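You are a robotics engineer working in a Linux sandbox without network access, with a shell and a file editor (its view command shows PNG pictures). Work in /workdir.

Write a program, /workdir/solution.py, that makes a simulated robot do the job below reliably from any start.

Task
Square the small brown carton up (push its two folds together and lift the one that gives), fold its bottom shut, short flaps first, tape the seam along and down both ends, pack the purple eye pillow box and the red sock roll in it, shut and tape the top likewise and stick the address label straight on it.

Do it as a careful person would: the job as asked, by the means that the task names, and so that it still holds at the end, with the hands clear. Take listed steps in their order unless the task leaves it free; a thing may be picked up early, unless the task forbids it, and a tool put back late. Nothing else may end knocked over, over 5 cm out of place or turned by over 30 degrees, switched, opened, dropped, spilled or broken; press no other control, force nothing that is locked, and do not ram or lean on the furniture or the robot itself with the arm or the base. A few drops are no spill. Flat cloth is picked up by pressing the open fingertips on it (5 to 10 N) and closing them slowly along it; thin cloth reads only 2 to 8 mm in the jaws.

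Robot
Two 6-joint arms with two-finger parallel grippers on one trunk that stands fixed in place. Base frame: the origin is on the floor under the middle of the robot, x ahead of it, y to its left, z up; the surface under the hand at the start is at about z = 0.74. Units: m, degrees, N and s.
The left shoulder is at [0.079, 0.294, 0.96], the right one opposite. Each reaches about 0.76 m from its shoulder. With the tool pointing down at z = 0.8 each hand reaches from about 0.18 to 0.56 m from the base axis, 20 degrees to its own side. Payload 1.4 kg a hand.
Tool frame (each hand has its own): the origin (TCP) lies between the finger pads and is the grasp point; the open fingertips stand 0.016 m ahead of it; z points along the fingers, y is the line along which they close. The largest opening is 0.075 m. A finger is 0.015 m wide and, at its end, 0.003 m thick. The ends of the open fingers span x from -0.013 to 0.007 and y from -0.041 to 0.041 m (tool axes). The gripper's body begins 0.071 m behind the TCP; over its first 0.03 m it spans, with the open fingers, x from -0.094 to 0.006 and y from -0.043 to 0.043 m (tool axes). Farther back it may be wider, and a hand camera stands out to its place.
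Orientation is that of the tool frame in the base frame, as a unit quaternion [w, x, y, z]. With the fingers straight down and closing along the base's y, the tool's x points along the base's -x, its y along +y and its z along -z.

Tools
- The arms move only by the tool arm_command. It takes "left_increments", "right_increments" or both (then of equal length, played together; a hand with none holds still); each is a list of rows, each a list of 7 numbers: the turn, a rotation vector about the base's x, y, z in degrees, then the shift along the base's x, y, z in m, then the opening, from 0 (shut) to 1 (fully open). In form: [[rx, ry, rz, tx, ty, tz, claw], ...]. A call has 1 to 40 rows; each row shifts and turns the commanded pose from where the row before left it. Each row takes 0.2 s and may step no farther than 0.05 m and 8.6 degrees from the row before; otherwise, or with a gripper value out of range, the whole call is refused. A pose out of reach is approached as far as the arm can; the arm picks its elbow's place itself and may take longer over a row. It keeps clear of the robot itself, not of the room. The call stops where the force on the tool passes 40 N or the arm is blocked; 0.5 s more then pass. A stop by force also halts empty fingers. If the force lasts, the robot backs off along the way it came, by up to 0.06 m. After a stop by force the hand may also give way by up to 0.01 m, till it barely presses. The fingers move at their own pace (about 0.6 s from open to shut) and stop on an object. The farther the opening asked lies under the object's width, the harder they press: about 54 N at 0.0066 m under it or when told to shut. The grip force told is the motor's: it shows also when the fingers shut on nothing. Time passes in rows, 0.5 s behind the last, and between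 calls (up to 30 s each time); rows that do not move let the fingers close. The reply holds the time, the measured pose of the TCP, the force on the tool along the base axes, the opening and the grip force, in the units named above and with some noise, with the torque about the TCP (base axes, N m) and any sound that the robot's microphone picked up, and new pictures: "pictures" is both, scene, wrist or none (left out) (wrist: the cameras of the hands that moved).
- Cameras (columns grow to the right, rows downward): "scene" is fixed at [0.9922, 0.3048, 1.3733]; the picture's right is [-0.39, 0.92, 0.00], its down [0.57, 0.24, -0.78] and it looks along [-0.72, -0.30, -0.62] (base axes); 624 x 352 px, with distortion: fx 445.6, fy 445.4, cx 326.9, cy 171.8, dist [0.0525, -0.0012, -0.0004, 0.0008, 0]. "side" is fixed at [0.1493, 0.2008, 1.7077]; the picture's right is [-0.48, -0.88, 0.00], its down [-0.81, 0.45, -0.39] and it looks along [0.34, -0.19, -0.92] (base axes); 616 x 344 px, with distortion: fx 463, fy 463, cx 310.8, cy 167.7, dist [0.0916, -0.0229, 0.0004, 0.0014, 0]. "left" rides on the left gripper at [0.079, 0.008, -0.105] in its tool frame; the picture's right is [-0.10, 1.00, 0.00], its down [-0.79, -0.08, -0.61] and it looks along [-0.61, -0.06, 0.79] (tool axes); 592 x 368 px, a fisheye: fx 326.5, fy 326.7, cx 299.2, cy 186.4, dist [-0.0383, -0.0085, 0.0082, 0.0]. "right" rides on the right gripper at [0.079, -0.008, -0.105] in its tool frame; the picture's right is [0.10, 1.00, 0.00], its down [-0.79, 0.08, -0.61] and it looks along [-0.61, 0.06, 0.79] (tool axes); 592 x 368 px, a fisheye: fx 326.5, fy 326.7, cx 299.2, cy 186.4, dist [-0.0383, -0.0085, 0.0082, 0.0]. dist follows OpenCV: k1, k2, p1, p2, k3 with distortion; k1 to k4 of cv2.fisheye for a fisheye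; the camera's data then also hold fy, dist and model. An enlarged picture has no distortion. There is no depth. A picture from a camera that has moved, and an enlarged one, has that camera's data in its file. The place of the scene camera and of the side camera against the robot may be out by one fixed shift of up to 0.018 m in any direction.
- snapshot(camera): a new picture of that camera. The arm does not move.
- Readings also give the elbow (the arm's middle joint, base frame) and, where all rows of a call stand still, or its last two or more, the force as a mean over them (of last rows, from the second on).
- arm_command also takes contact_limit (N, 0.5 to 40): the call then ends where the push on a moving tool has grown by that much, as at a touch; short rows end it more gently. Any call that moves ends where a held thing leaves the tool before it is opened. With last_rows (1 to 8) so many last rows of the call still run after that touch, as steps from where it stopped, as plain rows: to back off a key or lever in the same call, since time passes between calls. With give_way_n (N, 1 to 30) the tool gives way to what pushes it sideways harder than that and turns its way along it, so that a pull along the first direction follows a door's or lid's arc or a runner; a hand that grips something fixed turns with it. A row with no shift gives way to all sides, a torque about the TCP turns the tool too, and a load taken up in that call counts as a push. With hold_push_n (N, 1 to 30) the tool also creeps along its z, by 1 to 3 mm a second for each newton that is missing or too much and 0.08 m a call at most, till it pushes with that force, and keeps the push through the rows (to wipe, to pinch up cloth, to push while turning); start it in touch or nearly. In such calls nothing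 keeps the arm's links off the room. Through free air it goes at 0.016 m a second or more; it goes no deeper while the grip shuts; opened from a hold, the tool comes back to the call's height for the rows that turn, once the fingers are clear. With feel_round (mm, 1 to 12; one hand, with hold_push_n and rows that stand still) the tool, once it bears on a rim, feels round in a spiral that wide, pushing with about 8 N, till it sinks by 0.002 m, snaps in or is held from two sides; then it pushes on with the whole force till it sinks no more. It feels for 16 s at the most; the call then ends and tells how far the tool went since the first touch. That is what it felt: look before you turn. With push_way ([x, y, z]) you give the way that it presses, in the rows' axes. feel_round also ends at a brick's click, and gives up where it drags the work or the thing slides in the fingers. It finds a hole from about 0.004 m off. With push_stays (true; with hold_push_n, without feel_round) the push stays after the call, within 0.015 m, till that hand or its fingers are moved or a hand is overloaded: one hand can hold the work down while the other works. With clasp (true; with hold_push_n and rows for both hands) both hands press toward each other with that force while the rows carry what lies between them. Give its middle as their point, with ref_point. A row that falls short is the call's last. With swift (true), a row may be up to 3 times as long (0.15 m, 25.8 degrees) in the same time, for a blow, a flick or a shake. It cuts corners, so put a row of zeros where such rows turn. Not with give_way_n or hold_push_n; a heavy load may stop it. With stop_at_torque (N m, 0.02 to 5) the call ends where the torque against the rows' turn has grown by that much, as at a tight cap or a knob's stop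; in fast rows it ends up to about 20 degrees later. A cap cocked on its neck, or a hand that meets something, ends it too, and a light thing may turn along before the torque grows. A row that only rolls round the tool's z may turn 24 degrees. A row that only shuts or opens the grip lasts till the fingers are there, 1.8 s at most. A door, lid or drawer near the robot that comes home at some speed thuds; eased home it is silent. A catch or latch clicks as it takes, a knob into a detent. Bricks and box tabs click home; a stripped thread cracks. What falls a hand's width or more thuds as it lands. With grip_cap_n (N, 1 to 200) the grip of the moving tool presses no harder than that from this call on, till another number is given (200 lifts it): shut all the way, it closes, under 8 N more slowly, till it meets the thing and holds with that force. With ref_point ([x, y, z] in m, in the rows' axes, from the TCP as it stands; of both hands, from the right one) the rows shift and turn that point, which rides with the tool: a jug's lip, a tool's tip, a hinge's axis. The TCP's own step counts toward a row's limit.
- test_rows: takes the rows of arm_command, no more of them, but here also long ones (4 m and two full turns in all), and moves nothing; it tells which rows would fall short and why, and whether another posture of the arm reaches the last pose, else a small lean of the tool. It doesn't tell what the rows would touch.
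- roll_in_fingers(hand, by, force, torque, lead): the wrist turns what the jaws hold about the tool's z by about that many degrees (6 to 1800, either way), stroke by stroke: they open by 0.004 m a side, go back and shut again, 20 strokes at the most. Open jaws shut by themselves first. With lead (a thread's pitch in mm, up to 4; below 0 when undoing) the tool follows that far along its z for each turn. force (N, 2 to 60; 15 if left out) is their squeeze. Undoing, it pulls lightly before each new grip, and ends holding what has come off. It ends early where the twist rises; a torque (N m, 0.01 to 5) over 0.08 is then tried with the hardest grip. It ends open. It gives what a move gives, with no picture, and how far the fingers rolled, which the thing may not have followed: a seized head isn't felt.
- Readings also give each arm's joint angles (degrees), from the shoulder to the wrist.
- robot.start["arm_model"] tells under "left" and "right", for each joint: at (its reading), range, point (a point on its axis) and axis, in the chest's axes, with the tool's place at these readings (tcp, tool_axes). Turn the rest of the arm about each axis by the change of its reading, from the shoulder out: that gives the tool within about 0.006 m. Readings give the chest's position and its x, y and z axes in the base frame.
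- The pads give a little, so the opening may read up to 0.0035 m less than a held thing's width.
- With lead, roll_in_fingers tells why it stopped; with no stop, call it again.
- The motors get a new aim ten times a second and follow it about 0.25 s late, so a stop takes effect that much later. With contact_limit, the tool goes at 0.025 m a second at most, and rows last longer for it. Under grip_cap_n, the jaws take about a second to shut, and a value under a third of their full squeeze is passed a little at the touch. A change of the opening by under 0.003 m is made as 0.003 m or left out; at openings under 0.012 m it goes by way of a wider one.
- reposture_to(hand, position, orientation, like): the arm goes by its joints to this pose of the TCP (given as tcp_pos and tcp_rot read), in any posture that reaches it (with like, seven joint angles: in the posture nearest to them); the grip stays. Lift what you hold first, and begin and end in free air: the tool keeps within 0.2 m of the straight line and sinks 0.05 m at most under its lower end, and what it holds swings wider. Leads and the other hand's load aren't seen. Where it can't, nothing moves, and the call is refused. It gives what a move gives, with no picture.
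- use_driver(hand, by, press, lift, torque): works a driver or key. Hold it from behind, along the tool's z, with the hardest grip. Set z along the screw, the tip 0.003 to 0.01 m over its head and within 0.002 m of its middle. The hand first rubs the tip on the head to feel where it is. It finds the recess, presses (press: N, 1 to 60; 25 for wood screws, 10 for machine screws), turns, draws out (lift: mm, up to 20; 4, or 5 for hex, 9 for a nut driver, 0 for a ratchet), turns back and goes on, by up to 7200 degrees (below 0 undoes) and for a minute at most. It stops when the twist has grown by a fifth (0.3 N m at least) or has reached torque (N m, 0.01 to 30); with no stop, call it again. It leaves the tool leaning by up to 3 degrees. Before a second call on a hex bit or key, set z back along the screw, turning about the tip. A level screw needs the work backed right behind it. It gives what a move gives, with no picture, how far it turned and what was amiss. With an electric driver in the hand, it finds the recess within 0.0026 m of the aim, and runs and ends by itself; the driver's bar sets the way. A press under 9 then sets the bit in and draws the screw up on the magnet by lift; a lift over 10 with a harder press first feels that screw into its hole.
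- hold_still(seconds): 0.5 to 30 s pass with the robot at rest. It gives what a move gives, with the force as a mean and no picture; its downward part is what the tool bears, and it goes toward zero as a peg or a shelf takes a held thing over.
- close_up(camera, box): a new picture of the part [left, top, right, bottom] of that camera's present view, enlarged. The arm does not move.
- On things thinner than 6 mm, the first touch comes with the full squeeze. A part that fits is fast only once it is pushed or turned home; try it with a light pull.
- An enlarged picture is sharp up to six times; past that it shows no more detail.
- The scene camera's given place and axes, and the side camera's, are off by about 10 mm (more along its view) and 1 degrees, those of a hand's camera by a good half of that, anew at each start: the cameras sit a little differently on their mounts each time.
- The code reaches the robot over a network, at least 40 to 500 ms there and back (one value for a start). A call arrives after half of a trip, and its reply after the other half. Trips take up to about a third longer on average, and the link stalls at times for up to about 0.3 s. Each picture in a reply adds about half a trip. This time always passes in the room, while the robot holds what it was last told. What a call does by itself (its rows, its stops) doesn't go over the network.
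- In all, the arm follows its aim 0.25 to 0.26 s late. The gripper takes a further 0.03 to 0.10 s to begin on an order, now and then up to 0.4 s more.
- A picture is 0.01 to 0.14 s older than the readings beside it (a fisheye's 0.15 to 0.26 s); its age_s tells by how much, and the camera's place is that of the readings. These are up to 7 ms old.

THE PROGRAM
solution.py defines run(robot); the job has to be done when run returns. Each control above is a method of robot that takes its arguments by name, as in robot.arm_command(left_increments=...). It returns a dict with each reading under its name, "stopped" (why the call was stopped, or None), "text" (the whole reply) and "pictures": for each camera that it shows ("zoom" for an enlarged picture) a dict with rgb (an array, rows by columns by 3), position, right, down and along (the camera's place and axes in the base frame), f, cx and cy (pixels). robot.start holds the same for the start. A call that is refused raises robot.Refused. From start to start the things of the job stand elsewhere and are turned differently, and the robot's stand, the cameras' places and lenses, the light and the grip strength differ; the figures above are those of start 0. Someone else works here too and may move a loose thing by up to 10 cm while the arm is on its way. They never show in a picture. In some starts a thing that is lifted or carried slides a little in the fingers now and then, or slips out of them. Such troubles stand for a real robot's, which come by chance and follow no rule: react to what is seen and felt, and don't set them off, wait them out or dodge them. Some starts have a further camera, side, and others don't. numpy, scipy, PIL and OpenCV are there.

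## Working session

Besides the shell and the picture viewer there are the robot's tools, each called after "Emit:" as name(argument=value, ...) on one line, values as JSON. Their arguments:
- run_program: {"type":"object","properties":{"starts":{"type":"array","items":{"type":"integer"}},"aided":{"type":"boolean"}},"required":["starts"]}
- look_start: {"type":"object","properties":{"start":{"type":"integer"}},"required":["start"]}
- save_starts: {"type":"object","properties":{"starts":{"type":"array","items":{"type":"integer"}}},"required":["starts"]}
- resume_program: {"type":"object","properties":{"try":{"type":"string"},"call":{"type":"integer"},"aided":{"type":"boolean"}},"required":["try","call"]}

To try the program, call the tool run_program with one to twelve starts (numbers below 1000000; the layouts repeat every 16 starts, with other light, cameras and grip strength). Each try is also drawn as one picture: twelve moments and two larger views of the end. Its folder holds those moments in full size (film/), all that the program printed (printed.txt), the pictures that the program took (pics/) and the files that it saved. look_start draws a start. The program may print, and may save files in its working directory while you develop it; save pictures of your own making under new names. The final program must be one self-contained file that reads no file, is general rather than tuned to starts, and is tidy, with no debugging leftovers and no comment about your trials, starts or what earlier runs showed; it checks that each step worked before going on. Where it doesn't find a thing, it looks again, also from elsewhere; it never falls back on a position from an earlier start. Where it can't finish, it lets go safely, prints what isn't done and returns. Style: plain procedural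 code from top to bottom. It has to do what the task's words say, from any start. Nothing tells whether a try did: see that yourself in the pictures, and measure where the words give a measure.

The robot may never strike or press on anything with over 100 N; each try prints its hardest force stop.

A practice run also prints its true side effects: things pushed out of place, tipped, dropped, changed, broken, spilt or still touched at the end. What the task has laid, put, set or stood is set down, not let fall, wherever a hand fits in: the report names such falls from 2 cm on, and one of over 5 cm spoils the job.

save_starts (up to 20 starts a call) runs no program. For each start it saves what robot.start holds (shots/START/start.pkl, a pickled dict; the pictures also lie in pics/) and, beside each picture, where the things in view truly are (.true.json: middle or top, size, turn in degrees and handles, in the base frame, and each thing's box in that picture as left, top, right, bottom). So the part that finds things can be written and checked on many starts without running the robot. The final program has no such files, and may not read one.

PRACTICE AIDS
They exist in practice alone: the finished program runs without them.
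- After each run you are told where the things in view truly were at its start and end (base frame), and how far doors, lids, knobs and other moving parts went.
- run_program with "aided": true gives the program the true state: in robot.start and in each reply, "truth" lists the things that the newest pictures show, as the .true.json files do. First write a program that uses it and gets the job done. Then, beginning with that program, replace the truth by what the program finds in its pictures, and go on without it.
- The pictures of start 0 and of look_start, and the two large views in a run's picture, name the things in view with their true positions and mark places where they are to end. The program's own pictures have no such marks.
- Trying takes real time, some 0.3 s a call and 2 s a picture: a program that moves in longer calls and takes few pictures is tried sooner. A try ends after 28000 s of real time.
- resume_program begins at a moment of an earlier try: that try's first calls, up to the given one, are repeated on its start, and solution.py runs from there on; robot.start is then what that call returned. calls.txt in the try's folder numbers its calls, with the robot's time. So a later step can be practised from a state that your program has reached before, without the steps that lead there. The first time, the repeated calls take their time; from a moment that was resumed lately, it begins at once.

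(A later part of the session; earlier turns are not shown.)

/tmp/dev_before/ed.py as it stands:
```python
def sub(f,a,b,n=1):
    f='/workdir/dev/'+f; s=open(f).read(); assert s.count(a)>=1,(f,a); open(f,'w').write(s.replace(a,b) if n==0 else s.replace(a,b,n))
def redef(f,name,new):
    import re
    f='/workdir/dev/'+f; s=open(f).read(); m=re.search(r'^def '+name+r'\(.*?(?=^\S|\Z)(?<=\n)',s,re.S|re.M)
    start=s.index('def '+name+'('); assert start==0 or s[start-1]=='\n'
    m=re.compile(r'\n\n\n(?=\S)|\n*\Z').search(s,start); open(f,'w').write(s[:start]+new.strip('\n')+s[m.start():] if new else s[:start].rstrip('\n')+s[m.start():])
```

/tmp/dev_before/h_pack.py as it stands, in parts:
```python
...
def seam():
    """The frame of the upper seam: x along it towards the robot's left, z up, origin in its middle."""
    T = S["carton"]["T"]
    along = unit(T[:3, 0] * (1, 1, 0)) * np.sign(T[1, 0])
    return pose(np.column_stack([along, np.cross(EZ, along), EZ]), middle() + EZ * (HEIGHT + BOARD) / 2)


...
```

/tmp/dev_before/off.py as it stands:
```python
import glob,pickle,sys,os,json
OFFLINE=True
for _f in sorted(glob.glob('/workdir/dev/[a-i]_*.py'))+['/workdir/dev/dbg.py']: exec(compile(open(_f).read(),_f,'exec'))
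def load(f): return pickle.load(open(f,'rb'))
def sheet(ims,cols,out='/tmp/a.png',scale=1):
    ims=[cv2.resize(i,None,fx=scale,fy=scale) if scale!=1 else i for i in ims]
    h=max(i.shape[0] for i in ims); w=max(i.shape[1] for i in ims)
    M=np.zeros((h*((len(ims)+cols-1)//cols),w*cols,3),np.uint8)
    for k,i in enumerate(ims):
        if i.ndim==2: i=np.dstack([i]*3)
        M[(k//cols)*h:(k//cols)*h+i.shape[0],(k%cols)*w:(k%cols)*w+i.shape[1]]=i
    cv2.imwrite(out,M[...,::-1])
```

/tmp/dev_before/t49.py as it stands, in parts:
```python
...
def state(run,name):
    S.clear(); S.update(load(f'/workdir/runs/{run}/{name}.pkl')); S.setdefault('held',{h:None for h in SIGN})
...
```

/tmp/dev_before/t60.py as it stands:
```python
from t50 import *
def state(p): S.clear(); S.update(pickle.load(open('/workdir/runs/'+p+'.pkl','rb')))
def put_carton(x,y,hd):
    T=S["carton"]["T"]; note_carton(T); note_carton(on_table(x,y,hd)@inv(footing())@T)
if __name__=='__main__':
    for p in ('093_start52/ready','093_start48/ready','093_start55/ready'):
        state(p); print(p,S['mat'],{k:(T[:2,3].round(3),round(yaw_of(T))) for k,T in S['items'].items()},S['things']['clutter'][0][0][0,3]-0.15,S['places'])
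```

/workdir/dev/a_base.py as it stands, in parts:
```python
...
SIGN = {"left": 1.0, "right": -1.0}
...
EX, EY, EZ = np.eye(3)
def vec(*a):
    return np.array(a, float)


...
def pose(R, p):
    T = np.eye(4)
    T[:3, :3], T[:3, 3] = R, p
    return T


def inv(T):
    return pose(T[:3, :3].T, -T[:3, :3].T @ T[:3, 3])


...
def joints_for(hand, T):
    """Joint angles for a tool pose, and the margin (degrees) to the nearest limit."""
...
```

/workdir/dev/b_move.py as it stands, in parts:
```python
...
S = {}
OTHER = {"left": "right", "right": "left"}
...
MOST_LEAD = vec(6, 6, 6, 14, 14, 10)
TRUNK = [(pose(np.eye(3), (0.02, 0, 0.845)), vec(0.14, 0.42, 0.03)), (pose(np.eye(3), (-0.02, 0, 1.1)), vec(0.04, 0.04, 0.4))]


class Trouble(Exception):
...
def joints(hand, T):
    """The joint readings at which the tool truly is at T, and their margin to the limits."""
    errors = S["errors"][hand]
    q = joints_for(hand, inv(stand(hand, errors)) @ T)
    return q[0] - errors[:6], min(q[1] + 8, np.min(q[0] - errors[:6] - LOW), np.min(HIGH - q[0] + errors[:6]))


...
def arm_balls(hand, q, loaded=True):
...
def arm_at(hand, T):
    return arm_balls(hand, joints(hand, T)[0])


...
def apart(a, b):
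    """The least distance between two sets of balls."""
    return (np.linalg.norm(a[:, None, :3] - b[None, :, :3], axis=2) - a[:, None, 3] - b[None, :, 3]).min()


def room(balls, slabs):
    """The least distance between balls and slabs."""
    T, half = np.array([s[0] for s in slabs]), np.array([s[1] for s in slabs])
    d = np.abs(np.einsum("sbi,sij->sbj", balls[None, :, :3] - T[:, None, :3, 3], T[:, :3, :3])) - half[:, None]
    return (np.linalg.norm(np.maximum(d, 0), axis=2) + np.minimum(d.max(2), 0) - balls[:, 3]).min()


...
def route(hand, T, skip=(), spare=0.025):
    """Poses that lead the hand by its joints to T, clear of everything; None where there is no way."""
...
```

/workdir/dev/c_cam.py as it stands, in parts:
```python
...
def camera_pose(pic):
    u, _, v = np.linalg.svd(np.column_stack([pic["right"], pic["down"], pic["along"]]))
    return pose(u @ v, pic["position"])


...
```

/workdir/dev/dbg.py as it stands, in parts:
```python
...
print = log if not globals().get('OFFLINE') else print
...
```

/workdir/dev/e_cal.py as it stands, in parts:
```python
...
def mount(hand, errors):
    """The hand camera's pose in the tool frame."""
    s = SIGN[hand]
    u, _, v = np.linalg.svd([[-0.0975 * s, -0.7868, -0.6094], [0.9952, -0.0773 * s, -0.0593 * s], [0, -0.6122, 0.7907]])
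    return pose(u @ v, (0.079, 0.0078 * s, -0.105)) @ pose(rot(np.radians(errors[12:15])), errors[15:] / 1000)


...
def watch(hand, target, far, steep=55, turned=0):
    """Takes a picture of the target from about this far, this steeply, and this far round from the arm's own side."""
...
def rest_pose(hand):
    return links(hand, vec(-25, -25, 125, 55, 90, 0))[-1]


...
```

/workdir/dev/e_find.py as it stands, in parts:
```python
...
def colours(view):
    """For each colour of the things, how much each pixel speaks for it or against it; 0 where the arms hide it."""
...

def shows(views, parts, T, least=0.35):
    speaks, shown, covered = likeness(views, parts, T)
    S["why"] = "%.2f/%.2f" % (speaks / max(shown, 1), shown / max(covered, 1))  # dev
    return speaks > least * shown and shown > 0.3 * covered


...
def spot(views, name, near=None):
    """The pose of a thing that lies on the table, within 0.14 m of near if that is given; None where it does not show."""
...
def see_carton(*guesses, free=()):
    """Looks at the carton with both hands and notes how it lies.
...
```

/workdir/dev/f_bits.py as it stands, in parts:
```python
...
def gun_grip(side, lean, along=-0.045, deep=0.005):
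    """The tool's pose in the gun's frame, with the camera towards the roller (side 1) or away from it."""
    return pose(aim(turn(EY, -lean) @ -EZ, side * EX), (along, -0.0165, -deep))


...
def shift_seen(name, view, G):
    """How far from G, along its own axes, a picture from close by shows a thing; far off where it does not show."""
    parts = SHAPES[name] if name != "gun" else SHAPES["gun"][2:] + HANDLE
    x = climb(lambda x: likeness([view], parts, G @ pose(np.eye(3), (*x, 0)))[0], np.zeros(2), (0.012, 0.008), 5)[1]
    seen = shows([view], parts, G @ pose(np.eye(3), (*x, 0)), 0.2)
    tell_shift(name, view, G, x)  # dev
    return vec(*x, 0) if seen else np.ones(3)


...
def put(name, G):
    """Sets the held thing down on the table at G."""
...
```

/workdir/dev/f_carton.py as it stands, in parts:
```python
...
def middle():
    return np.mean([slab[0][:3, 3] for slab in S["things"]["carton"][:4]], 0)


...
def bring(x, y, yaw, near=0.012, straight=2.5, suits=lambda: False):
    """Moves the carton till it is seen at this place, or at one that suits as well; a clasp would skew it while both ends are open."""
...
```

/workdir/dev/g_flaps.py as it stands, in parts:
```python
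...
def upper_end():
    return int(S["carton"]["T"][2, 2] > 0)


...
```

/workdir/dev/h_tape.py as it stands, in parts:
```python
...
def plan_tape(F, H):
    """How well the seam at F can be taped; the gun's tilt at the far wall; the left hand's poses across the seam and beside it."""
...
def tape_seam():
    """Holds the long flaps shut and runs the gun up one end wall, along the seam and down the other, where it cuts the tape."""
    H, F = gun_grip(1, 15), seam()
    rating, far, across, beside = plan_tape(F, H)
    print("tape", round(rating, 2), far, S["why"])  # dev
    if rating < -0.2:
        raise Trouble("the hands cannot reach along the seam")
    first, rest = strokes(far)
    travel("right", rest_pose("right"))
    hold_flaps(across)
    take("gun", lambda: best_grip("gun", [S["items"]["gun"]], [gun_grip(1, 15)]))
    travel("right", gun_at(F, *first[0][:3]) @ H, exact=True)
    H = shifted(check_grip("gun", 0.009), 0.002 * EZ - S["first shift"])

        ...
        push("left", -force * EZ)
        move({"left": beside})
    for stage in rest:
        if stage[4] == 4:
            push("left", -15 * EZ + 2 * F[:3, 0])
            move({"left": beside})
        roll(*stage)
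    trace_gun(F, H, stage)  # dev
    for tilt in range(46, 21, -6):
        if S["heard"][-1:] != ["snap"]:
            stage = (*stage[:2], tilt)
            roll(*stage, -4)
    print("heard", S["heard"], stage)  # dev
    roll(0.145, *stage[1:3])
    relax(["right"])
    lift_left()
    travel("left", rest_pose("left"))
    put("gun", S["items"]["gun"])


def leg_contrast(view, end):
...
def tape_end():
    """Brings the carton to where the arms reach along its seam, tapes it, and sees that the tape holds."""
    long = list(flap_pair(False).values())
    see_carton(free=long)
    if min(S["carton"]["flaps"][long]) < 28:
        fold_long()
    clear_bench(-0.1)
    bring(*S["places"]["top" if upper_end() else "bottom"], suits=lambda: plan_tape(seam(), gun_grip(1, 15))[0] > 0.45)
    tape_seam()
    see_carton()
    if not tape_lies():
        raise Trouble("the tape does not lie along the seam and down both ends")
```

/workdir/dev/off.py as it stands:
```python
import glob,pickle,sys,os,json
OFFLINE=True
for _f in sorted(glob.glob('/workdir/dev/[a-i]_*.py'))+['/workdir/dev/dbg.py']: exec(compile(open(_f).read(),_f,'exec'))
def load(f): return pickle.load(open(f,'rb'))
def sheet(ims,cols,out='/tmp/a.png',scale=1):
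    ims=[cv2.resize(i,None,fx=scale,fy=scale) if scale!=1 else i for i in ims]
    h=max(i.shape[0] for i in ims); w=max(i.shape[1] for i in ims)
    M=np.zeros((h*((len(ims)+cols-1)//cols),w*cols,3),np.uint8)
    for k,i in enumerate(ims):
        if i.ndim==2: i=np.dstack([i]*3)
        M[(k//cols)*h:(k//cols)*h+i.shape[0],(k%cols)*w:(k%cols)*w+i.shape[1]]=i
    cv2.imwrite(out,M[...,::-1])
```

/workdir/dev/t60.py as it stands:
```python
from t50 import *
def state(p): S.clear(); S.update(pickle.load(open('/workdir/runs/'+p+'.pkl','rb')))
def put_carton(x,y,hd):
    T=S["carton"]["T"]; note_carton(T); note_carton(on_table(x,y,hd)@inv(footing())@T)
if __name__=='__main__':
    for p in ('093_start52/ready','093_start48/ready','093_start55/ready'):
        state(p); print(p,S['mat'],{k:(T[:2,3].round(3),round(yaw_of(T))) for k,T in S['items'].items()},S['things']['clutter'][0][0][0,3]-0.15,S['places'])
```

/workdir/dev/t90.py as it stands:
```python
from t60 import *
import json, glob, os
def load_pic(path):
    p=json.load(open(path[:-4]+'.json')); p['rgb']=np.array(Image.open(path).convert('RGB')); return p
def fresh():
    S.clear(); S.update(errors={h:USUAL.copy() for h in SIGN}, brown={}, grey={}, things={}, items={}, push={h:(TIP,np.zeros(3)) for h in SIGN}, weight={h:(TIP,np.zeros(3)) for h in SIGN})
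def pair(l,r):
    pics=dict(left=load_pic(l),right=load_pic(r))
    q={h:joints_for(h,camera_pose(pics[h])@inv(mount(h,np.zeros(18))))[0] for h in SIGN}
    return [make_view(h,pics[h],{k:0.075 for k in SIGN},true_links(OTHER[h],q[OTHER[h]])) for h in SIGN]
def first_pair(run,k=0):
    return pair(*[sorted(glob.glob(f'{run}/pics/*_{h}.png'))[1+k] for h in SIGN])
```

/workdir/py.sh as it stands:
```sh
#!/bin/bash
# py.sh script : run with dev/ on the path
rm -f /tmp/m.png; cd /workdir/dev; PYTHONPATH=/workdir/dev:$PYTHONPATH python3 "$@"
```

```bash
cd /workdir; grep -h "^label (" runs/12*_start*/log.txt runs/13*_start*/log.txt | head -2; grep -h "^label (" runs/12*_start*/log.txt runs/13*_start*/log.txt | python3 -c "
import sys,re,numpy as np
A=np.array([[float(x) for x in re.findall(r'-?\d+\.?\d*',l.replace('float64',''))[:4]] for l in sys.stdin]); print(np.percentile(A,[0,5,50,95,100],axis=0).round(1))"; cat > /tmp/a.py <<'E'
from t90 import *
run='/workdir/runs/130_start191'; state('130_start191/trouble1'); vs=[]
for l in ('048','050','052','055','057','060'):
    vs.append(pair(f'{run}/pics/{l}_left.png',f'{run}/pics/045_right.png')[0])
    print(l,spot(vs,'box') is not None,S['why'],spot(vs[-1:],'box') is not None,S['why'])
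sheet([np.clip(v['rgb']*0.7,0,255).astype(np.uint8) for v in vs[:3]]+[(np.clip(colours(v)['purple']+0.6,0,1.6)*159).astype(np.uint8) for v in vs[:3]],3,'/tmp/m.png',0.7)
v=vs[0]; m=(colours(v)['purple']>-0.55); print(S['brown'], np.percentile(v['tint'][m]-S['brown']['left'],[10,50,90],axis=0), np.percentile(v['pic']['rgb'][m],[10,50,90],axis=0))
E
./py.sh /tmp/a.py
```

```text
label (array([-3., -6.,  0.]), -2.1, 0, [0.844, 0.845]) [[-148.0, 38.0, 139.0], [-50.0, -128.0, 147.0]] C [ 2.  4. -0.]
label (array([6., 0., 0.]), -0.7, 0, [0.844, 0.846]) [[-149.0, 42.0, 130.0], [-25.0, -103.0, 130.0]] C [ 2. -0. -0.]
[[-9.  -6.   0.  -2.6]
 [-3.8 -4.   0.  -2.1]
 [ 4.  -1.   0.   0.1]
 [ 8.   5.8  1.   1.1]
 [10.   6.   1.   1.8]]
048 False 0.16/1.00 False 0.16/1.00
050 False 0.16/0.50 False 0.17/0.04
052 False 0.18/0.64 False 0.26/1.00
055 False 0.12/0.58 False 0.15/0.01
057 False 0.16/0.57 True 0.37/0.51
060 False 0.15/0.63 False 0.15/1.00
{'left': array([ 0.3499, -0.4119], dtype=float32), 'right': array([ 0.2299, -0.4368], dtype=float32)} [[-0.2778  0.2465]
 [-0.2213  0.3165]
 [-0.0889  0.3817]] [[ 28.  62.  86.]
 [ 42.  82. 113.]
 [160. 253. 255.]]
```

View /tmp/m.png

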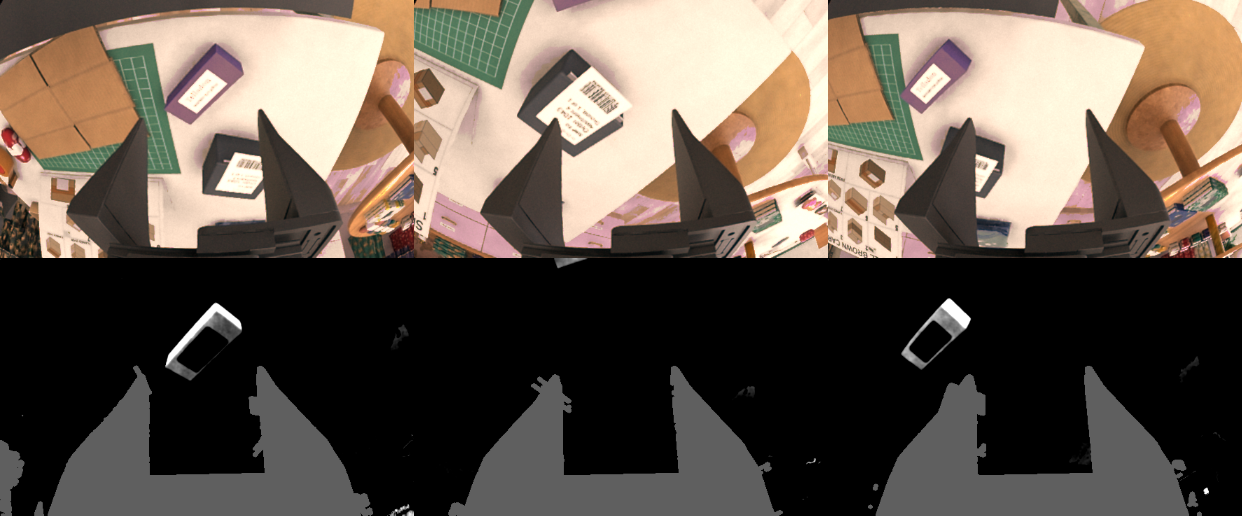

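```bash
cd /workdir; cat > /tmp/e.py <<'E'
from ed import *
sub('e_find.py','def shows(views, parts, T, least=0.35):','def shows(views, parts, T, least=0.35, share=0.3):')
sub('e_find.py','shown > 0.3 * covered','shown > share * covered')
sub('f_bits.py','(*x, 0)), 0.2)','(*x, 0)), 0.15, 0.15)')
sub('h_tape.py','''    """Holds the long flaps shut and runs the gun up one end wall, along the seam and down the other, where it cuts the tape."""
''','''    """Holds the long flaps shut and runs the gun up one end wall, along the seam and down the other, where it cuts the tape.

    Returns whether the strip is in one piece, as no cut was heard before that.
    """
''')
sub('h_tape.py','''    for tilt in range(46, 21, -6):
''','''    whole = "snap" not in S["heard"]
    for tilt in range(46, 21, -6):
''')
sub('h_tape.py','''    put("gun", S["items"]["gun"])
''','''    put("gun", S["items"]["gun"])
    return whole
''')
sub('h_tape.py','''    bring(*S["places"]["top" if upper_end() else "bottom"], suits=lambda: plan_tape(seam(), gun_grip(1, 15))[0] > 0.45)
    tape_seam()
    see_carton()
''','''    for _ in range(2):
        bring(*S["places"]["top" if upper_end() else "bottom"], suits=lambda: plan_tape(seam(), gun_grip(1, 15))[0] > 0.45)
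        whole = tape_seam()
        see_carton()
        if whole:
            break
''')
E
./py.sh /tmp/e.py; sed -n 215,350p dev/b_move.py; sed -n 1,140p dev/f_carton.py
```

```text
    for s in (-1, 1):
        y = s * width / 2
        balls += [(-0.001, y + s * 0.002, 0.009, 0.006), (-0.005, y + s * 0.003, -0.006, 0.01),
                  (-0.011, y + s * 0.005, -0.025, 0.015), (-0.008, y + s * 0.01, -0.05, 0.016),
                  (-0.036, y + s * 0.01, -0.05, 0.016)]
        balls += [(x, s * max(width / 2 + 0.012, 0.029), -0.08, 0.022) for x in (-0.008, -0.044, -0.08)]
    return np.array(balls)


def arm_balls(hand, q, loaded=True):
    frames = true_links(hand, q)
    balls = hand_balls(0.075 * S["claw"][hand])
    if loaded and S["load"][hand] is not None:
        balls = np.vstack([balls, S["load"][hand]])
    parts = [(frames[6], balls),
             (frames[3], np.array([(0, 0, 0, 0.042), (0.03, 0, 0.04, 0.035), (0.074, 0, 0.045, 0.038)])),
             (frames[2], np.array([(0, 0, 0, 0.05)] + [(x, 0, 0.06, 0.04) for x in (0.02, 0.08, 0.14, 0.2)])),
             (frames[1], np.array([(0, 0, z, 0.045) for z in (0.07, 0.135, 0.2)]))]
    return np.vstack([np.column_stack([apply(T, b[:, :3]), b[:, 3]]) for T, b in parts])


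def arm_at(hand, T):
    return arm_balls(hand, joints(hand, T)[0])


def aim_at(hand, T, force, point=TIP):
    """The arm's balls where its motors aim while it gives a force; it is these that the robot keeps apart."""
    q = joints(hand, T)[0]
    return arm_balls(hand, q + levers(hand, q, point)[:, :3] @ force, loaded=False)


def apart(a, b):
    """The least distance between two sets of balls."""
    return (np.linalg.norm(a[:, None, :3] - b[None, :, :3], axis=2) - a[:, None, 3] - b[None, :, 3]).min()


def room(balls, slabs):
    """The least distance between balls and slabs."""
    T, half = np.array([s[0] for s in slabs]), np.array([s[1] for s in slabs])
    d = np.abs(np.einsum("sbi,sij->sbj", balls[None, :, :3] - T[:, None, :3, 3], T[:, :3, :3])) - half[:, None]
    return (np.linalg.norm(np.maximum(d, 0), axis=2) + np.minimum(d.max(2), 0) - balls[:, 3]).min()


def clearance(hand, q, skip=(), other=None):
    """How far an arm keeps from the table, the things on it, the robot's plate and the other arm."""
    balls = arm_balls(hand, q)
    slabs = list(TRUNK)
    slabs += [s for name, thing in S["things"].items() if name not in skip for s in thing]
    least = room(balls[:-3], slabs)
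    if "table" not in skip:
        least = min(least, (balls[:, 2] - balls[:, 3]).min() - TABLE)
    if "arm" not in skip:
        least = min(least, apart(balls, arm_at(OTHER[hand], S["goal"][OTHER[hand]]) if other is None else other) - 0.02)
    return least


def route(hand, T, skip=(), spare=0.025):
    """Poses that lead the hand by its joints to T, clear of everything; None where there is no way."""
    a, b = joints(hand, S["goal"][hand])[0], joints(hand, T)[0]
    a, b = np.clip(a, LOW + 1.5, HIGH - 1.5), np.clip(b, LOW + 1.5, HIGH - 1.5)
    other = arm_at(OTHER[hand], S["goal"][OTHER[hand]])
    weight = vec(1, 1, 0.9, 0.5, 0.4, 0.25)
    ends = [(q, clearance(hand, q, skip, other) - 0.002) for q in (a, b)]

    def free(q):
        need = min([spare] + [c + 0.0012 * np.linalg.norm((q - e) * weight) for e, c in ends])
        return clearance(hand, q, skip, other) >= need

    def line(p, q):
        n = max(1, math.ceil(np.linalg.norm((q - p) * weight) / 2.5))
        return [p + (q - p) * (k + 1) / n for k in range(n)]

    def open_line(p, q):
        points = line(p, q)
        return all(free(x) for k in (4, 2, 1, 3, 0) for x in points[k::5])

    way = [a, b]
    if not open_line(a, b):
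        chance = np.random.default_rng(0)
        trees = [[(a, None)], [(b, None)]]
        for k in range(1500):
            side = k % 2
            centre = (a, b, (a + b) / 2 - (0, 25, 10, 0, 0, 0))[chance.integers(3)]
            q = np.clip(centre + chance.normal(size=6) * chance.uniform(3, 30) / weight ** 0.7, LOW + 5, HIGH - 5)
            q[2] = max(q[2], 35)
            near = [min(t, key=lambda node: np.linalg.norm((node[0] - q) * weight)) for t in trees]
            if not free(q) or not open_line(near[side][0], q):
                continue
            trees[side].append((q, near[side]))
            if open_line(q, near[1 - side][0]):
                way = [q]
                while near[0]:
                    way, near[0] = [near[0][0]] + way, near[0][1]
                while near[1]:
                    way, near[1] = way + [near[1][0]], near[1][1]
                break
        else:
            return None
        for _ in range(25):
            i, j = sorted(chance.uniform(0, len(way) - 1, 2))
            p, q = (way[int(t)] + (way[int(t) + 1] - way[int(t)]) * (t % 1) for t in (i, j))
            if int(i) != int(j) and open_line(p, q):
                way = way[:int(i) + 1] + [p, q] + way[int(j) + 1:]
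    points = [x for p, q in zip(way, way[1:]) for x in line(p, q)]
    poses, last = [], S["goal"][hand]
    for P, following in zip(*(lambda c: (c, c[1:]))([true_links(hand, q)[-1] for q in points])):
        d, angle = gap(last, following)
        if d > 0.04 or angle > 7.4:
            poses.append(P)
            last = P
    return poses + [T]


def travel(hand, T, claw=None, skip=(), step=0.04, exact=False):
    """Takes the hand to T through free air; the other one, if it has only been looking, makes way."""
    other = OTHER[hand]
    if joints(hand, T)[1] < 1:
        print("  pitched", hand, round(joints(hand, T)[1], 1), site())  # dev
        T = raised(hand, T, 0)
    if other in S["looking"] and apart(arm_at(hand, T), arm_at(other, S["goal"][other])) < 0.045:
        S["looking"].clear()
        travel(other, rest_pose(other))
    if claw is not None:
        S["claw"][hand], claw = max(claw, S["claw"][hand]), {hand: claw}
    poses = route(hand, T, skip) or route(hand, T, skip, 0.008)
    if poses is None:
        raise Trouble(f"the {hand} arm finds no clear way")
    relax([hand])
    move({hand: poses}, claw, step)
    if hand in S["astray"]:
        print("  realign", hand, np.round(gap(tool(hand), T), 3))  # dev
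        realign(hand)
    elif gap(tool(hand), T)[0] > 0.028 or gap(tool(hand), T)[1] > 8:
        S["astray"].add(hand)
        raise Trouble(f"the {hand} hand has met something")
    settle({hand: T}, *((3, 0.002) if exact else (1, 0.012)))


# ---------------------------------------------------------------- handling the carton

def note_carton(T=None, skew=None, flaps=None):
    carton = S.setdefault("carton", {})
    carton.update({k: v for k, v in dict(T=T, skew=skew, flaps=flaps).items() if v is not None})
    S["things"]["carton"] = carton_slabs(carton["T"], carton["skew"], carton["flaps"])


def stands():
    return abs(S["carton"]["T"][2, 2]) > 0.5


def tip(hand):
    return apply(tool(hand), TIP)


def wall_way(T, hand, lean):
    """For a hand at its side of the lying carton: its poses with the fingertip on a circle round the lower fold there."""
    s, across, ahead = SIGN[hand], T[:3, 0], T[:3, 2]
    hinge = apply(T, (s * LENGTH / 2, 0, -0.005)) * (1, 1, 0) + (TABLE + 0.002) * EZ
    points = [(0, 0.166, 0.01), (45, 0.138), (90, 0.138), (135, 0.138)] if lean == 1 else [(0, 0.012, 0.01)]
    ways = []
    for forward in (0, 0.15, 0.3, 0.45, 0.6, 0.8):
        def way(angle, radius, rise=0.0, R=aim(-s * across * lean - EZ + ahead * forward, -ahead)):
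            return at_tip(R, hinge + radius * (s * across * math.cos(math.radians(angle)) + EZ * math.sin(math.radians(angle))) + rise * EZ)
        ways.append((min(0.7, ease(hand, [way(*p) for p in points], ("carton", "table", "arm", "box", "sock", "gun"))) - forward / 10, way))
    return max(ways, key=lambda w: w[0])


def bend_walls(most, rest):
    """Pushes the carton's two outer folds together and lifts the one that gives, till the short walls lean over by most.

    One hand stands on the table behind the lower fold; the other has the upper fold between its fingertips.
    """
    T, skew = S["carton"]["T"], S["carton"]["skew"]
    hand, angle = ("right", skew) if skew < 90 else ("left", 180 - skew)
    stop, inward, flat = OTHER[hand], -SIGN[hand] * T[:3, 0], skew < 10
    way = wall_way(T, hand, 1)[1]
    aims = {stop: wall_way(T, stop, 0.7)[1](0, 0.011, 0.01), hand: way(0, 0.164, 0.012) if flat else backed(way(angle, 0.151), 0.022)}
    travel(stop, raised(stop, shifted(aims[stop], 0.015 * inward), 0.08), 0.0)
    travel(hand, raised(hand, shifted(aims[hand], -0.015 * inward), 0.05), 0.09 if flat else 0.25)
    move(aims)
    settle(aims)
    push(stop, -5 * EZ)
    push(hand, -2 * EZ * flat)
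    move({stop: shifted(aims[stop], -0.013 * EZ), hand: shifted(aims[hand], -0.013 * EZ) if flat else way(angle, 0.146)}, step=0.005)
    aims = {h: shifted(A, (tool(h) - A)[2, 3] * EZ) for h, A in aims.items()}

    def squeeze(force, target, step):
        push(stop, -5 * EZ - force * inward)
        push(hand, force * inward)
        move({stop: aims[stop], hand: target}, step=step, wait=1)

    if flat:
        for far, rise, force in ((0, 0.001, 0), (0.025, 0.001, 0), (0.028, 0.002, 5), (0.03, 0.02, 9), (0.035, 0.045, 12), (0.045, 0.06, 14)):
            squeeze(force, shifted(aims[hand], far * inward + rise * EZ), 0.005)
    else:
        squeeze(3, shifted(way(angle, 0.146), 0.012 * inward), 0.005)
    T = shifted(T, inward * ((tip(stop) - T[:3, 3]) @ inward - LENGTH / 2 - 0.003))
    note_carton(T, 70 if flat else 90)
    way = wall_way(T, hand, 1)[1]
    for a in np.linspace(45 if flat else angle + 8, 98, 5):
        squeeze(np.interp(a, (30, 60, 100), (12, 6, 2)), way(a, 0.138), 0.008)
    push(stop)
    push(hand, -2.5 * EZ * (not flat))
    move({stop: [raised(stop, shifted(aims[stop], out * inward), up) for out, up in ((0.01, 0.04), (0.09, 0.17))], hand: S["goal"][hand]})
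    move({hand: [way(a, 0.138) for a in np.linspace(98, most, round((most - 98) / 6) + 2)]}, step=0.01, wait=36)
    folds(most)  # dev
    move({hand: [way(a, 0.14) for a in np.linspace(most, rest, 8)]}, step=0.012)
    push(hand)
    move({hand: [way(rest - a, 0.152, 0.008) for a in (4, 14, 24)]}, step=0.012)
    move({hand: raised(hand, shifted(S["goal"][hand], -0.04 * inward), 0.03)})


def square_up():
    """Opens the flat carton, and bends its walls on, or back, till they rest square; notes how far the card springs back."""
    most, spring = 104, 42
    for k in range(7):
        onward = S["carton"]["skew"] < 90
        bend_walls(most, most - spring)
        see_carton()
        skew = S["carton"]["skew"]
        if skew > 10:
            spring = most - (skew if onward else 180 - skew)
            S["spring"] = max(S.get("spring", 0), spring)
            most = float(np.clip(90 + spring, 100, 138))
        if 87 - k / 2 < skew < 98:
            return
    raise Trouble("the carton does not stay square")


def flap_grip(flap, side, slant, roll):
    """The tool's pose, in the carton's frame, with this open flap between the jaws."""
    z = turn(EY, slant) @ -EZ
    return flap[0] @ pose(aim(z, roll * np.cross(EY, z)), (side, 0, 0.008))


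def heading(R):
    """How far the carton's length is turned from across the robot."""
    return math.degrees(math.atan2(-R[0, 0] * np.sign(R[1, 0]), abs(R[1, 0])))


def carton_corners(T):
    return np.vstack([box_corners(slab) for slab in carton_slabs(T, 90, S["carton"]["flaps"])])


def tilted(T, degrees):
    """The resting carton tipped over its far edge, or, below 0, over its near one."""
    ahead = turn(EZ, heading(T)) @ EX
    edge = T[:3, 3] * (1, 1, 0) + TABLE * EZ + ahead * np.sign(degrees) * ((carton_corners(T) - T[:3, 3]) @ ahead * np.sign(degrees)).max()
    return pose(np.eye(3), edge) @ pose(turn(np.cross(EZ, ahead), degrees), (0, 0, 0)) @ pose(np.eye(3), -edge) @ T


def through_air(A, B):
    """The carton's poses from A to B, lifted clear of the table in between."""
    n = max(2, math.ceil(gap(A, B)[1] / 15))
    way = []
    for t in np.linspace(0, 1, n + 1):
        level = between(turn_about(A, -heading(A)), turn_about(B, -heading(B)), t)
        T = turn_about(level, heading(A) + t * (heading(B) - heading(A)))
        way.append(shifted(resting(T[:3, :3], *T[:2, 3]), 0.035 * EZ))
    return [A] + way + [B]


def turn_about(T, yaw):
    return pose(turn(EZ, yaw) @ T[:3, :3], T[:3, 3])


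def plan_stand_up(ends):
    """The hand and its poses that best stand the lying carton up by its upper flap, at one of the ends."""
    A, things, claws = S["carton"]["T"], dict(S["things"]), dict(S["claw"])
    k = 4 * int(A[0, 2] < 0) + 2 * int(A[2, 1] > 0)
    S["things"]["carton"] = [slab for n, slab in enumerate(things["carton"]) if n != 4 + k]
    S["claw"].update(left=1.0, right=1.0)
    square = turn(EY, 90) @ turn_about(A, -heading(A))[:3, :3].round()
    best = (-1, None, None, None, None)
    for pitch in (18, 26, 34):
        arc = [tilted(A, a) for a in np.linspace(0.01, pitch, 4)]
```

```bash
cd /workdir; sed -n '/^def footing/,/^def lift_over/p' dev/f_carton.py | head -120; grep -n "^def " dev/f_carton.py | tr '\n' ' '
```

```text
def footing():
    """The level frame under the middle of the carton, with y along its length."""
    return on_table(*middle()[:2], heading(S["carton"]["T"]))


def places_between(A, B):
    return [between(A, B, t) for t in np.linspace(0, 1, math.ceil(max(gap(A, B)[0] / 0.025, gap(A, B)[1] / 8, 1)) + 1)]


def slide_way(hand, places, flat):
    """A fingertip's poses as the carton goes through these places, with one clear of it before and after; the hand may turn meanwhile."""
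    s = SIGN[hand]

    def finger(place, how, off=0.0):
        lean, forward, roll = how
        z = vec(forward, -s * lean, -1)
        if flat:
            return place @ at_tip(turn(z, roll) @ aim(z, -EX), (0, s * 0.11, 0.011 + off), vec(0, 0, 0.016))
        spot = (0, s * (LENGTH / 2 + BOARD + off), middle()[2] - TABLE + HEIGHT / 2 - 0.03)
        return place @ at_tip(turn(z, roll) @ aim(z, -s * EY), spot, vec(0.006 * math.cos(math.radians(roll)) - 0.001, 0, 0.015))

    def rate(poses):
        return min(ease(hand, poses), 0.7)

    hows = itertools.product((0, 0.2) if flat else (0.25, 0.45, 0.7, 1.0, 1.4), (-0.3, 0, 0.3, 0.6), range(-180, 180, 20))
    hows = np.array([how for how in hows if flat or abs(how[2]) <= 60 or shell_room(finger(places[0], how), 0, S["things"]["carton"]) > 0.001])
    first, last = (np.array([rate([finger(P, how, off) for off in (0, 0.018)]) for how in hows]) for P in (places[0], places[-1]))
    change = (hows - hows[:, None] + 180) % 360 - 180
    worth = hows[:, 0] / 20 - np.abs(hows[:, 1:]) @ (1 / 20, 1 / 1500)
    worth = worth[:, None] + worth - np.abs(change) @ (0.3, 0.2, 1 / 300)
    best = (-0.3, None)
    for k in np.argsort(-(np.minimum.outer(first, last) + worth), axis=None)[:25]:
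        i, j = divmod(k, len(hows))
        way = [finger(P, hows[i] + t * change[i, j]) for P, t in zip(places, np.linspace(0, 1, len(places)))]
        way = [finger(places[0], hows[i], 0.018)] + way + [finger(places[-1], hows[j], 0.018)]
        rating = rate(way[::2] + way[-1:])
        best = max(best, (rating + (worth[i, j] + 0.2) * (rating > -0.3), way), key=lambda b: b[0])
    if best[0] < 0.4: print("  slide", hand, round(best[0], 2))  # dev
    return best[1]


def slide(x, y, yaw):
    """Slides the carton to this place: if it is flat with the fingertips on it, else with a clasp on its short walls.

    It goes the last part of the way along its length, which lines it up between the fingers.
    """
    flat, taped, A, B = S["carton"]["skew"] < 25, S["carton"]["flaps"][0] > 89, footing(), on_table(x, y, yaw)
    corner = shifted(B, math.copysign(0.03 * (not flat), (A - B)[:3, 3] @ B[:3, 1]) * B[:3, 1])
    places = places_between(A, corner) + places_between(corner, B)[1:]
    claws, S["claw"] = S["claw"], dict(left=0.0, right=0.0)
    ways, S["claw"] = {hand: slide_way(hand, places, flat) for hand in SIGN}, claws
    if None in ways.values():
        raise Trouble("the hands cannot slide the carton")
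    move({}, dict(left=0.0, right=0.0))
    for hand, way in ways.items():
        hovers = [raised(hand, shifted(way[0], out * SIGN[hand] * A[:3, 1]), 0.04) for out in (0, 0.012, 0.024)]
        travel(hand, hovers[0] if flat else max(hovers, key=lambda T: ease(hand, [T], ()) + clearance(hand, joints(hand, T)[0])))
    move({hand: way[0] for hand, way in ways.items()})
    settle({hand: way[0] for hand, way in ways.items()})
    move({hand: way[1] for hand, way in ways.items()}, step=0.008)
    for k, T in enumerate(places + places[-1:]):
        for hand, s in SIGN.items():
            push(hand, -(7.5 if taped else 4.5) * (EZ if flat else s * T[:3, 1]))
        mend(SIGN, 0.7 * (k > 0))
        move({hand: way[min(k, len(places) - 1) + 1] for hand, way in ways.items()}, step=0.01)
    note_carton(places[-1] @ inv(places[0]) @ S["carton"]["T"])
    for hand in SIGN:
        push(hand)
    move({hand: way[-2:] for hand, way in ways.items()}, step=0.008)
    move({hand: raised(hand, way[-1], 0.04) for hand, way in ways.items()})


def lift_over(x, y, yaw):
5:def note_carton(T=None, skew=None, flaps=None): 11:def stands(): 15:def tip(hand): 19:def wall_way(T, hand, lean): 32:def bend_walls(most, rest): 77:def square_up(): 94:def flap_grip(flap, side, slant, roll): 100:def heading(R): 105:def carton_corners(T): 109:def tilted(T, degrees): 116:def through_air(A, B): 127:def turn_about(T, yaw): 131:def plan_stand_up(ends): 164:def lay_ready(ends): 175:def stand_up(x, y, yaw): 202:def carton_room(T): 208:def resting(R, x, y): 214:def middle(): 218:def on_table(x, y, yaw): 222:def footing(): 227:def places_between(A, B): 231:def slide_way(hand, places, flat): 263:def slide(x, y, yaw): 294:def lift_over(x, y, yaw): 320:def bring(x, y, yaw, near=0.012, straight=2.5, suits=lambda: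 False): 331:def plan_roll(A, back): 352:def roll_over(): 378:def turn_over(): 
```

```bash
cd /workdir; cat > /tmp/a.py <<'E'
from t60 import *
import off
state('130_start1279/clear')
target=middle()+0.01*EZ
def fake(hand,T,claw=None,**k):
    poses=route(hand,T); print(hand,len(poses))
    for P in poses[-8:]:
        q=joints(hand,P)[0]; b=arm_balls(hand,q); d=[(room(b[i:i+1],TRUNK),i) for i in range(len(b)-3)]; r,i=min(d)
        print('  ',q.round(),P[:3,3].round(3),round(r,3),i,b[i].round(3),round(apart(b,arm_at(OTHER[hand],S['goal'][OTHER[hand]])),3))
    S['goal'][hand]=T
off.__dict__['travel']=fake; off.__dict__['look']=lambda h:None
for h in SIGN: off.watch(h,target,0.38,55,0)
E
./py.sh /tmp/a.py; sed -n 76,92p runs/130_start1279/calls.txt | tr '\n' ' '; grep -l "robot's body" runs/1[12]*/log.txt runs/13*/log.txt | tr '\n' ' '
```

```text
left 12
   [16. 11. 95. 70. 92. 17.] [0.349 0.206 0.965] 0.198 2 [0.247 0.2   1.073 0.018] 0.442
   [20. 11. 95. 70. 92. 15.] [0.341 0.182 0.967] 0.194 6 [0.341 0.142 0.958 0.006] 0.418
   [25. 11. 94. 70. 92. 13.] [0.332 0.158 0.969] 0.181 6 [0.327 0.119 0.96  0.006] 0.389
   [30. 10. 94. 70. 91. 11.] [0.32  0.135 0.971] 0.168 6 [0.31  0.096 0.962 0.006] 0.361
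   [35. 10. 93. 70. 91.  9.] [0.306 0.113 0.973] 0.153 6 [0.292 0.076 0.964 0.006] 0.335
   [40. 10. 93. 70. 91.  7.] [0.291 0.092 0.975] 0.139 6 [0.272 0.057 0.966 0.006] 0.314
   [45. 10. 93. 70. 91.  5.] [0.274 0.072 0.976] 0.124 6 [0.251 0.04  0.968 0.006] 0.293
   [50. 10. 92. 70. 90.  3.] [0.255 0.054 0.978] 0.111 6 [0.229 0.024 0.97  0.006] 0.269
right 7
   [ -7.  -7. 140.  29.  86. -17.] [ 0.304 -0.334  0.857] 0.057 2 [ 0.186 -0.349  0.946  0.018] 0.241
   [  1. -12. 141.  31.  86. -14.] [ 0.299 -0.3    0.871] 0.065 2 [ 0.179 -0.326  0.956  0.018] 0.201
   [  9. -18. 142.  33.  87. -11.] [ 0.289 -0.267  0.884] 0.072 2 [ 0.169 -0.304  0.964  0.018] 0.16
   [ 17. -23. 143.  35.  87.  -8.] [ 0.273 -0.238  0.896] 0.078 2 [ 0.155 -0.287  0.971  0.018] 0.124
   [ 25. -28. 144.  37.  88.  -4.] [ 0.254 -0.213  0.906] 0.076 15 [ 0.237 -0.176  0.914  0.01 ] 0.094
   [ 34. -34. 145.  39.  89.  -1.] [ 0.231 -0.191  0.915] 0.058 14 [ 0.214 -0.155  0.908  0.006] 0.077
   [ 44. -40. 146.  42.  89.   3.] [ 0.2   -0.171  0.924] 0.042 14 [ 0.18  -0.137  0.919  0.006] 0.077
76 141.2 s arm_command 77 144.3 s arm_command 78 144.4 s snapshot 79 146.1 s arm_command 80 146.8 s arm_command 81 147.6 s arm_command 82 150.6 s arm_command 83 151.4 s reposture_to 84 153.3 s arm_command 85 154.1 s reposture_to 86 157.2 s arm_command 87 157.2 s snapshot 88 159.0 s arm_command 89 159.8 s arm_command 90 160.6 s arm_command 91 163.5 s arm_command 92 164.3 s reposture_to runs/120_start127/log.txt runs/130_start1279/log.txt 
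```

```bash
cd /workdir; cat > /tmp/a.py <<'E'
from t90 import *
state('130_start1279/clear')
SH=[(pose(np.eye(3),(0.07,y,0.94)),vec(0.045,0.045,0.065)) for y in (0.3,-0.3)]
out=[]
for f in glob.glob('/workdir/runs/12[0-9]_*/pics/*_[lr]*.json')+glob.glob('/workdir/runs/130_*/pics/*_[lr]*.json'):
    if 'true' in f: continue
    p=json.load(open(f)); 
    if np.linalg.norm(np.abs(p['position'])-vec(0.07,0.3,0.94))>0.17: continue
    h='left' if 'left' in f else 'right'; q=joints_for(h,camera_pose(p)@inv(mount(h,np.zeros(18))))[0]
    out.append((round(room(arm_balls(h,q,False)[:-3],SH),3),f[14:],q.round()))
out.sort(key=lambda o:o[0]); print(len(out)); [print(o) for o in out[:5]+out[20:100:20]]
print(room(arm_at('right',rest_pose('right'))[:-3],SH), [round(room(arm_balls('right',vec(*q))[:-3],SH),3) for q in ((17,-23,143,35,87,-8),(25,-28,144,37,88,-4),(34,-34,145,39,89,-1),(44,-40,146,42,89,3))])
E
./py.sh /tmp/a.py; grep -n "robot's body" runs/120_start127/log.txt | head -3 | cut -c1-170
```

```text
391
(np.float64(0.001), '130_start6/pics/122_right.json', array([ 30., -28., 139.,  40.,  87.,   4.]))
(np.float64(0.011), '130_start2/pics/130_right.json', array([ 31., -24., 139.,  38.,  87.,   0.]))
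(np.float64(0.014), '124_start174/pics/126_right.json', array([ 31., -25., 139.,  37.,  89.,   6.]))
(np.float64(0.014), '124_start174/pics/144_right.json', array([ 31., -25., 139.,  37.,  89.,   6.]))
(np.float64(0.015), '120_start121/pics/145_right.json', array([ 34., -26., 138.,  37.,  89.,   7.]))
(np.float64(0.028), '124_start158/pics/125_right.json', array([ 32., -21., 138.,  33.,  89.,   7.]))
(np.float64(0.035), '126_start185/pics/123_right.json', array([ 31., -21., 136.,  34.,  88.,   7.]))
(np.float64(0.042), '124_start159/pics/045_left.json', array([  4., -20., 126.,  72.,  90.,   3.]))
(np.float64(0.045), '120_start127/pics/055_right.json', array([ -3., -22., 127.,  68.,  90.,   3.]))
0.03573198286859548 [np.float64(0.02), np.float64(0.003), np.float64(-0.015), np.float64(-0.021)]
16:  ! 82 144.8 right hand out of reach, approached as far as the arm can: row 6 (row 6: the arm would meet the robot's body; short by 0.027 m and 4.0 degrees)
17:  ! 83 145.5 right hand out of reach, approached as far as the arm can: row 1 (row 1: the arm would meet the robot's body; short by 0.039 m and 7.0 degrees)
```

```bash
cd /workdir; cat > /tmp/e.py <<'E'
from ed import *
sub('b_move.py','''(pose(np.eye(3), (-0.02, 0, 1.1)), vec(0.04, 0.04, 0.4))]
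''','''(pose(np.eye(3), (-0.02, 0, 1.1)), vec(0.04, 0.04, 0.4))]
TRUNK += [(pose(np.eye(3), (0.07, y, 0.94)), vec(0.042, 0.042, 0.065)) for y in (0.3, -0.3)]
''')
sub('b_move.py',"the robot's plate and","the robot's trunk and")
E
./py.sh /tmp/e.py; grep -n TRUNK dev/[a-i]_*.py | cut -c1-150; ./f.sh; python3 dev/lint.py; cp solution.py final_131.py
```

```text
dev/b_move.py:12:TRUNK = [(pose(np.eye(3), (0.02, 0, 0.845)), vec(0.14, 0.42, 0.03)), (pose(np.eye(3), (-0.02, 0, 1.1)), vec(0.04, 0.04, 0.4))]
dev/b_move.py:13:TRUNK += [(pose(np.eye(3), (0.07, y, 0.94)), vec(0.042, 0.042, 0.065)) for y in (0.3, -0.3)]
dev/b_move.py:262:    slabs = list(TRUNK)
2525 ../solution.py
unused ['run'] dup []
undefined []
{'camera side': 2}
['print(f"Not done as asked: the label is on, but {abs(x[2]):.0f} degrees askew.")', 'print(f"Not done, as {why}: {\', \'.join(what for what, _ in STEPS[n:])}.")', 'print("Not done: taking the hands away.")']
longest 150 0
```

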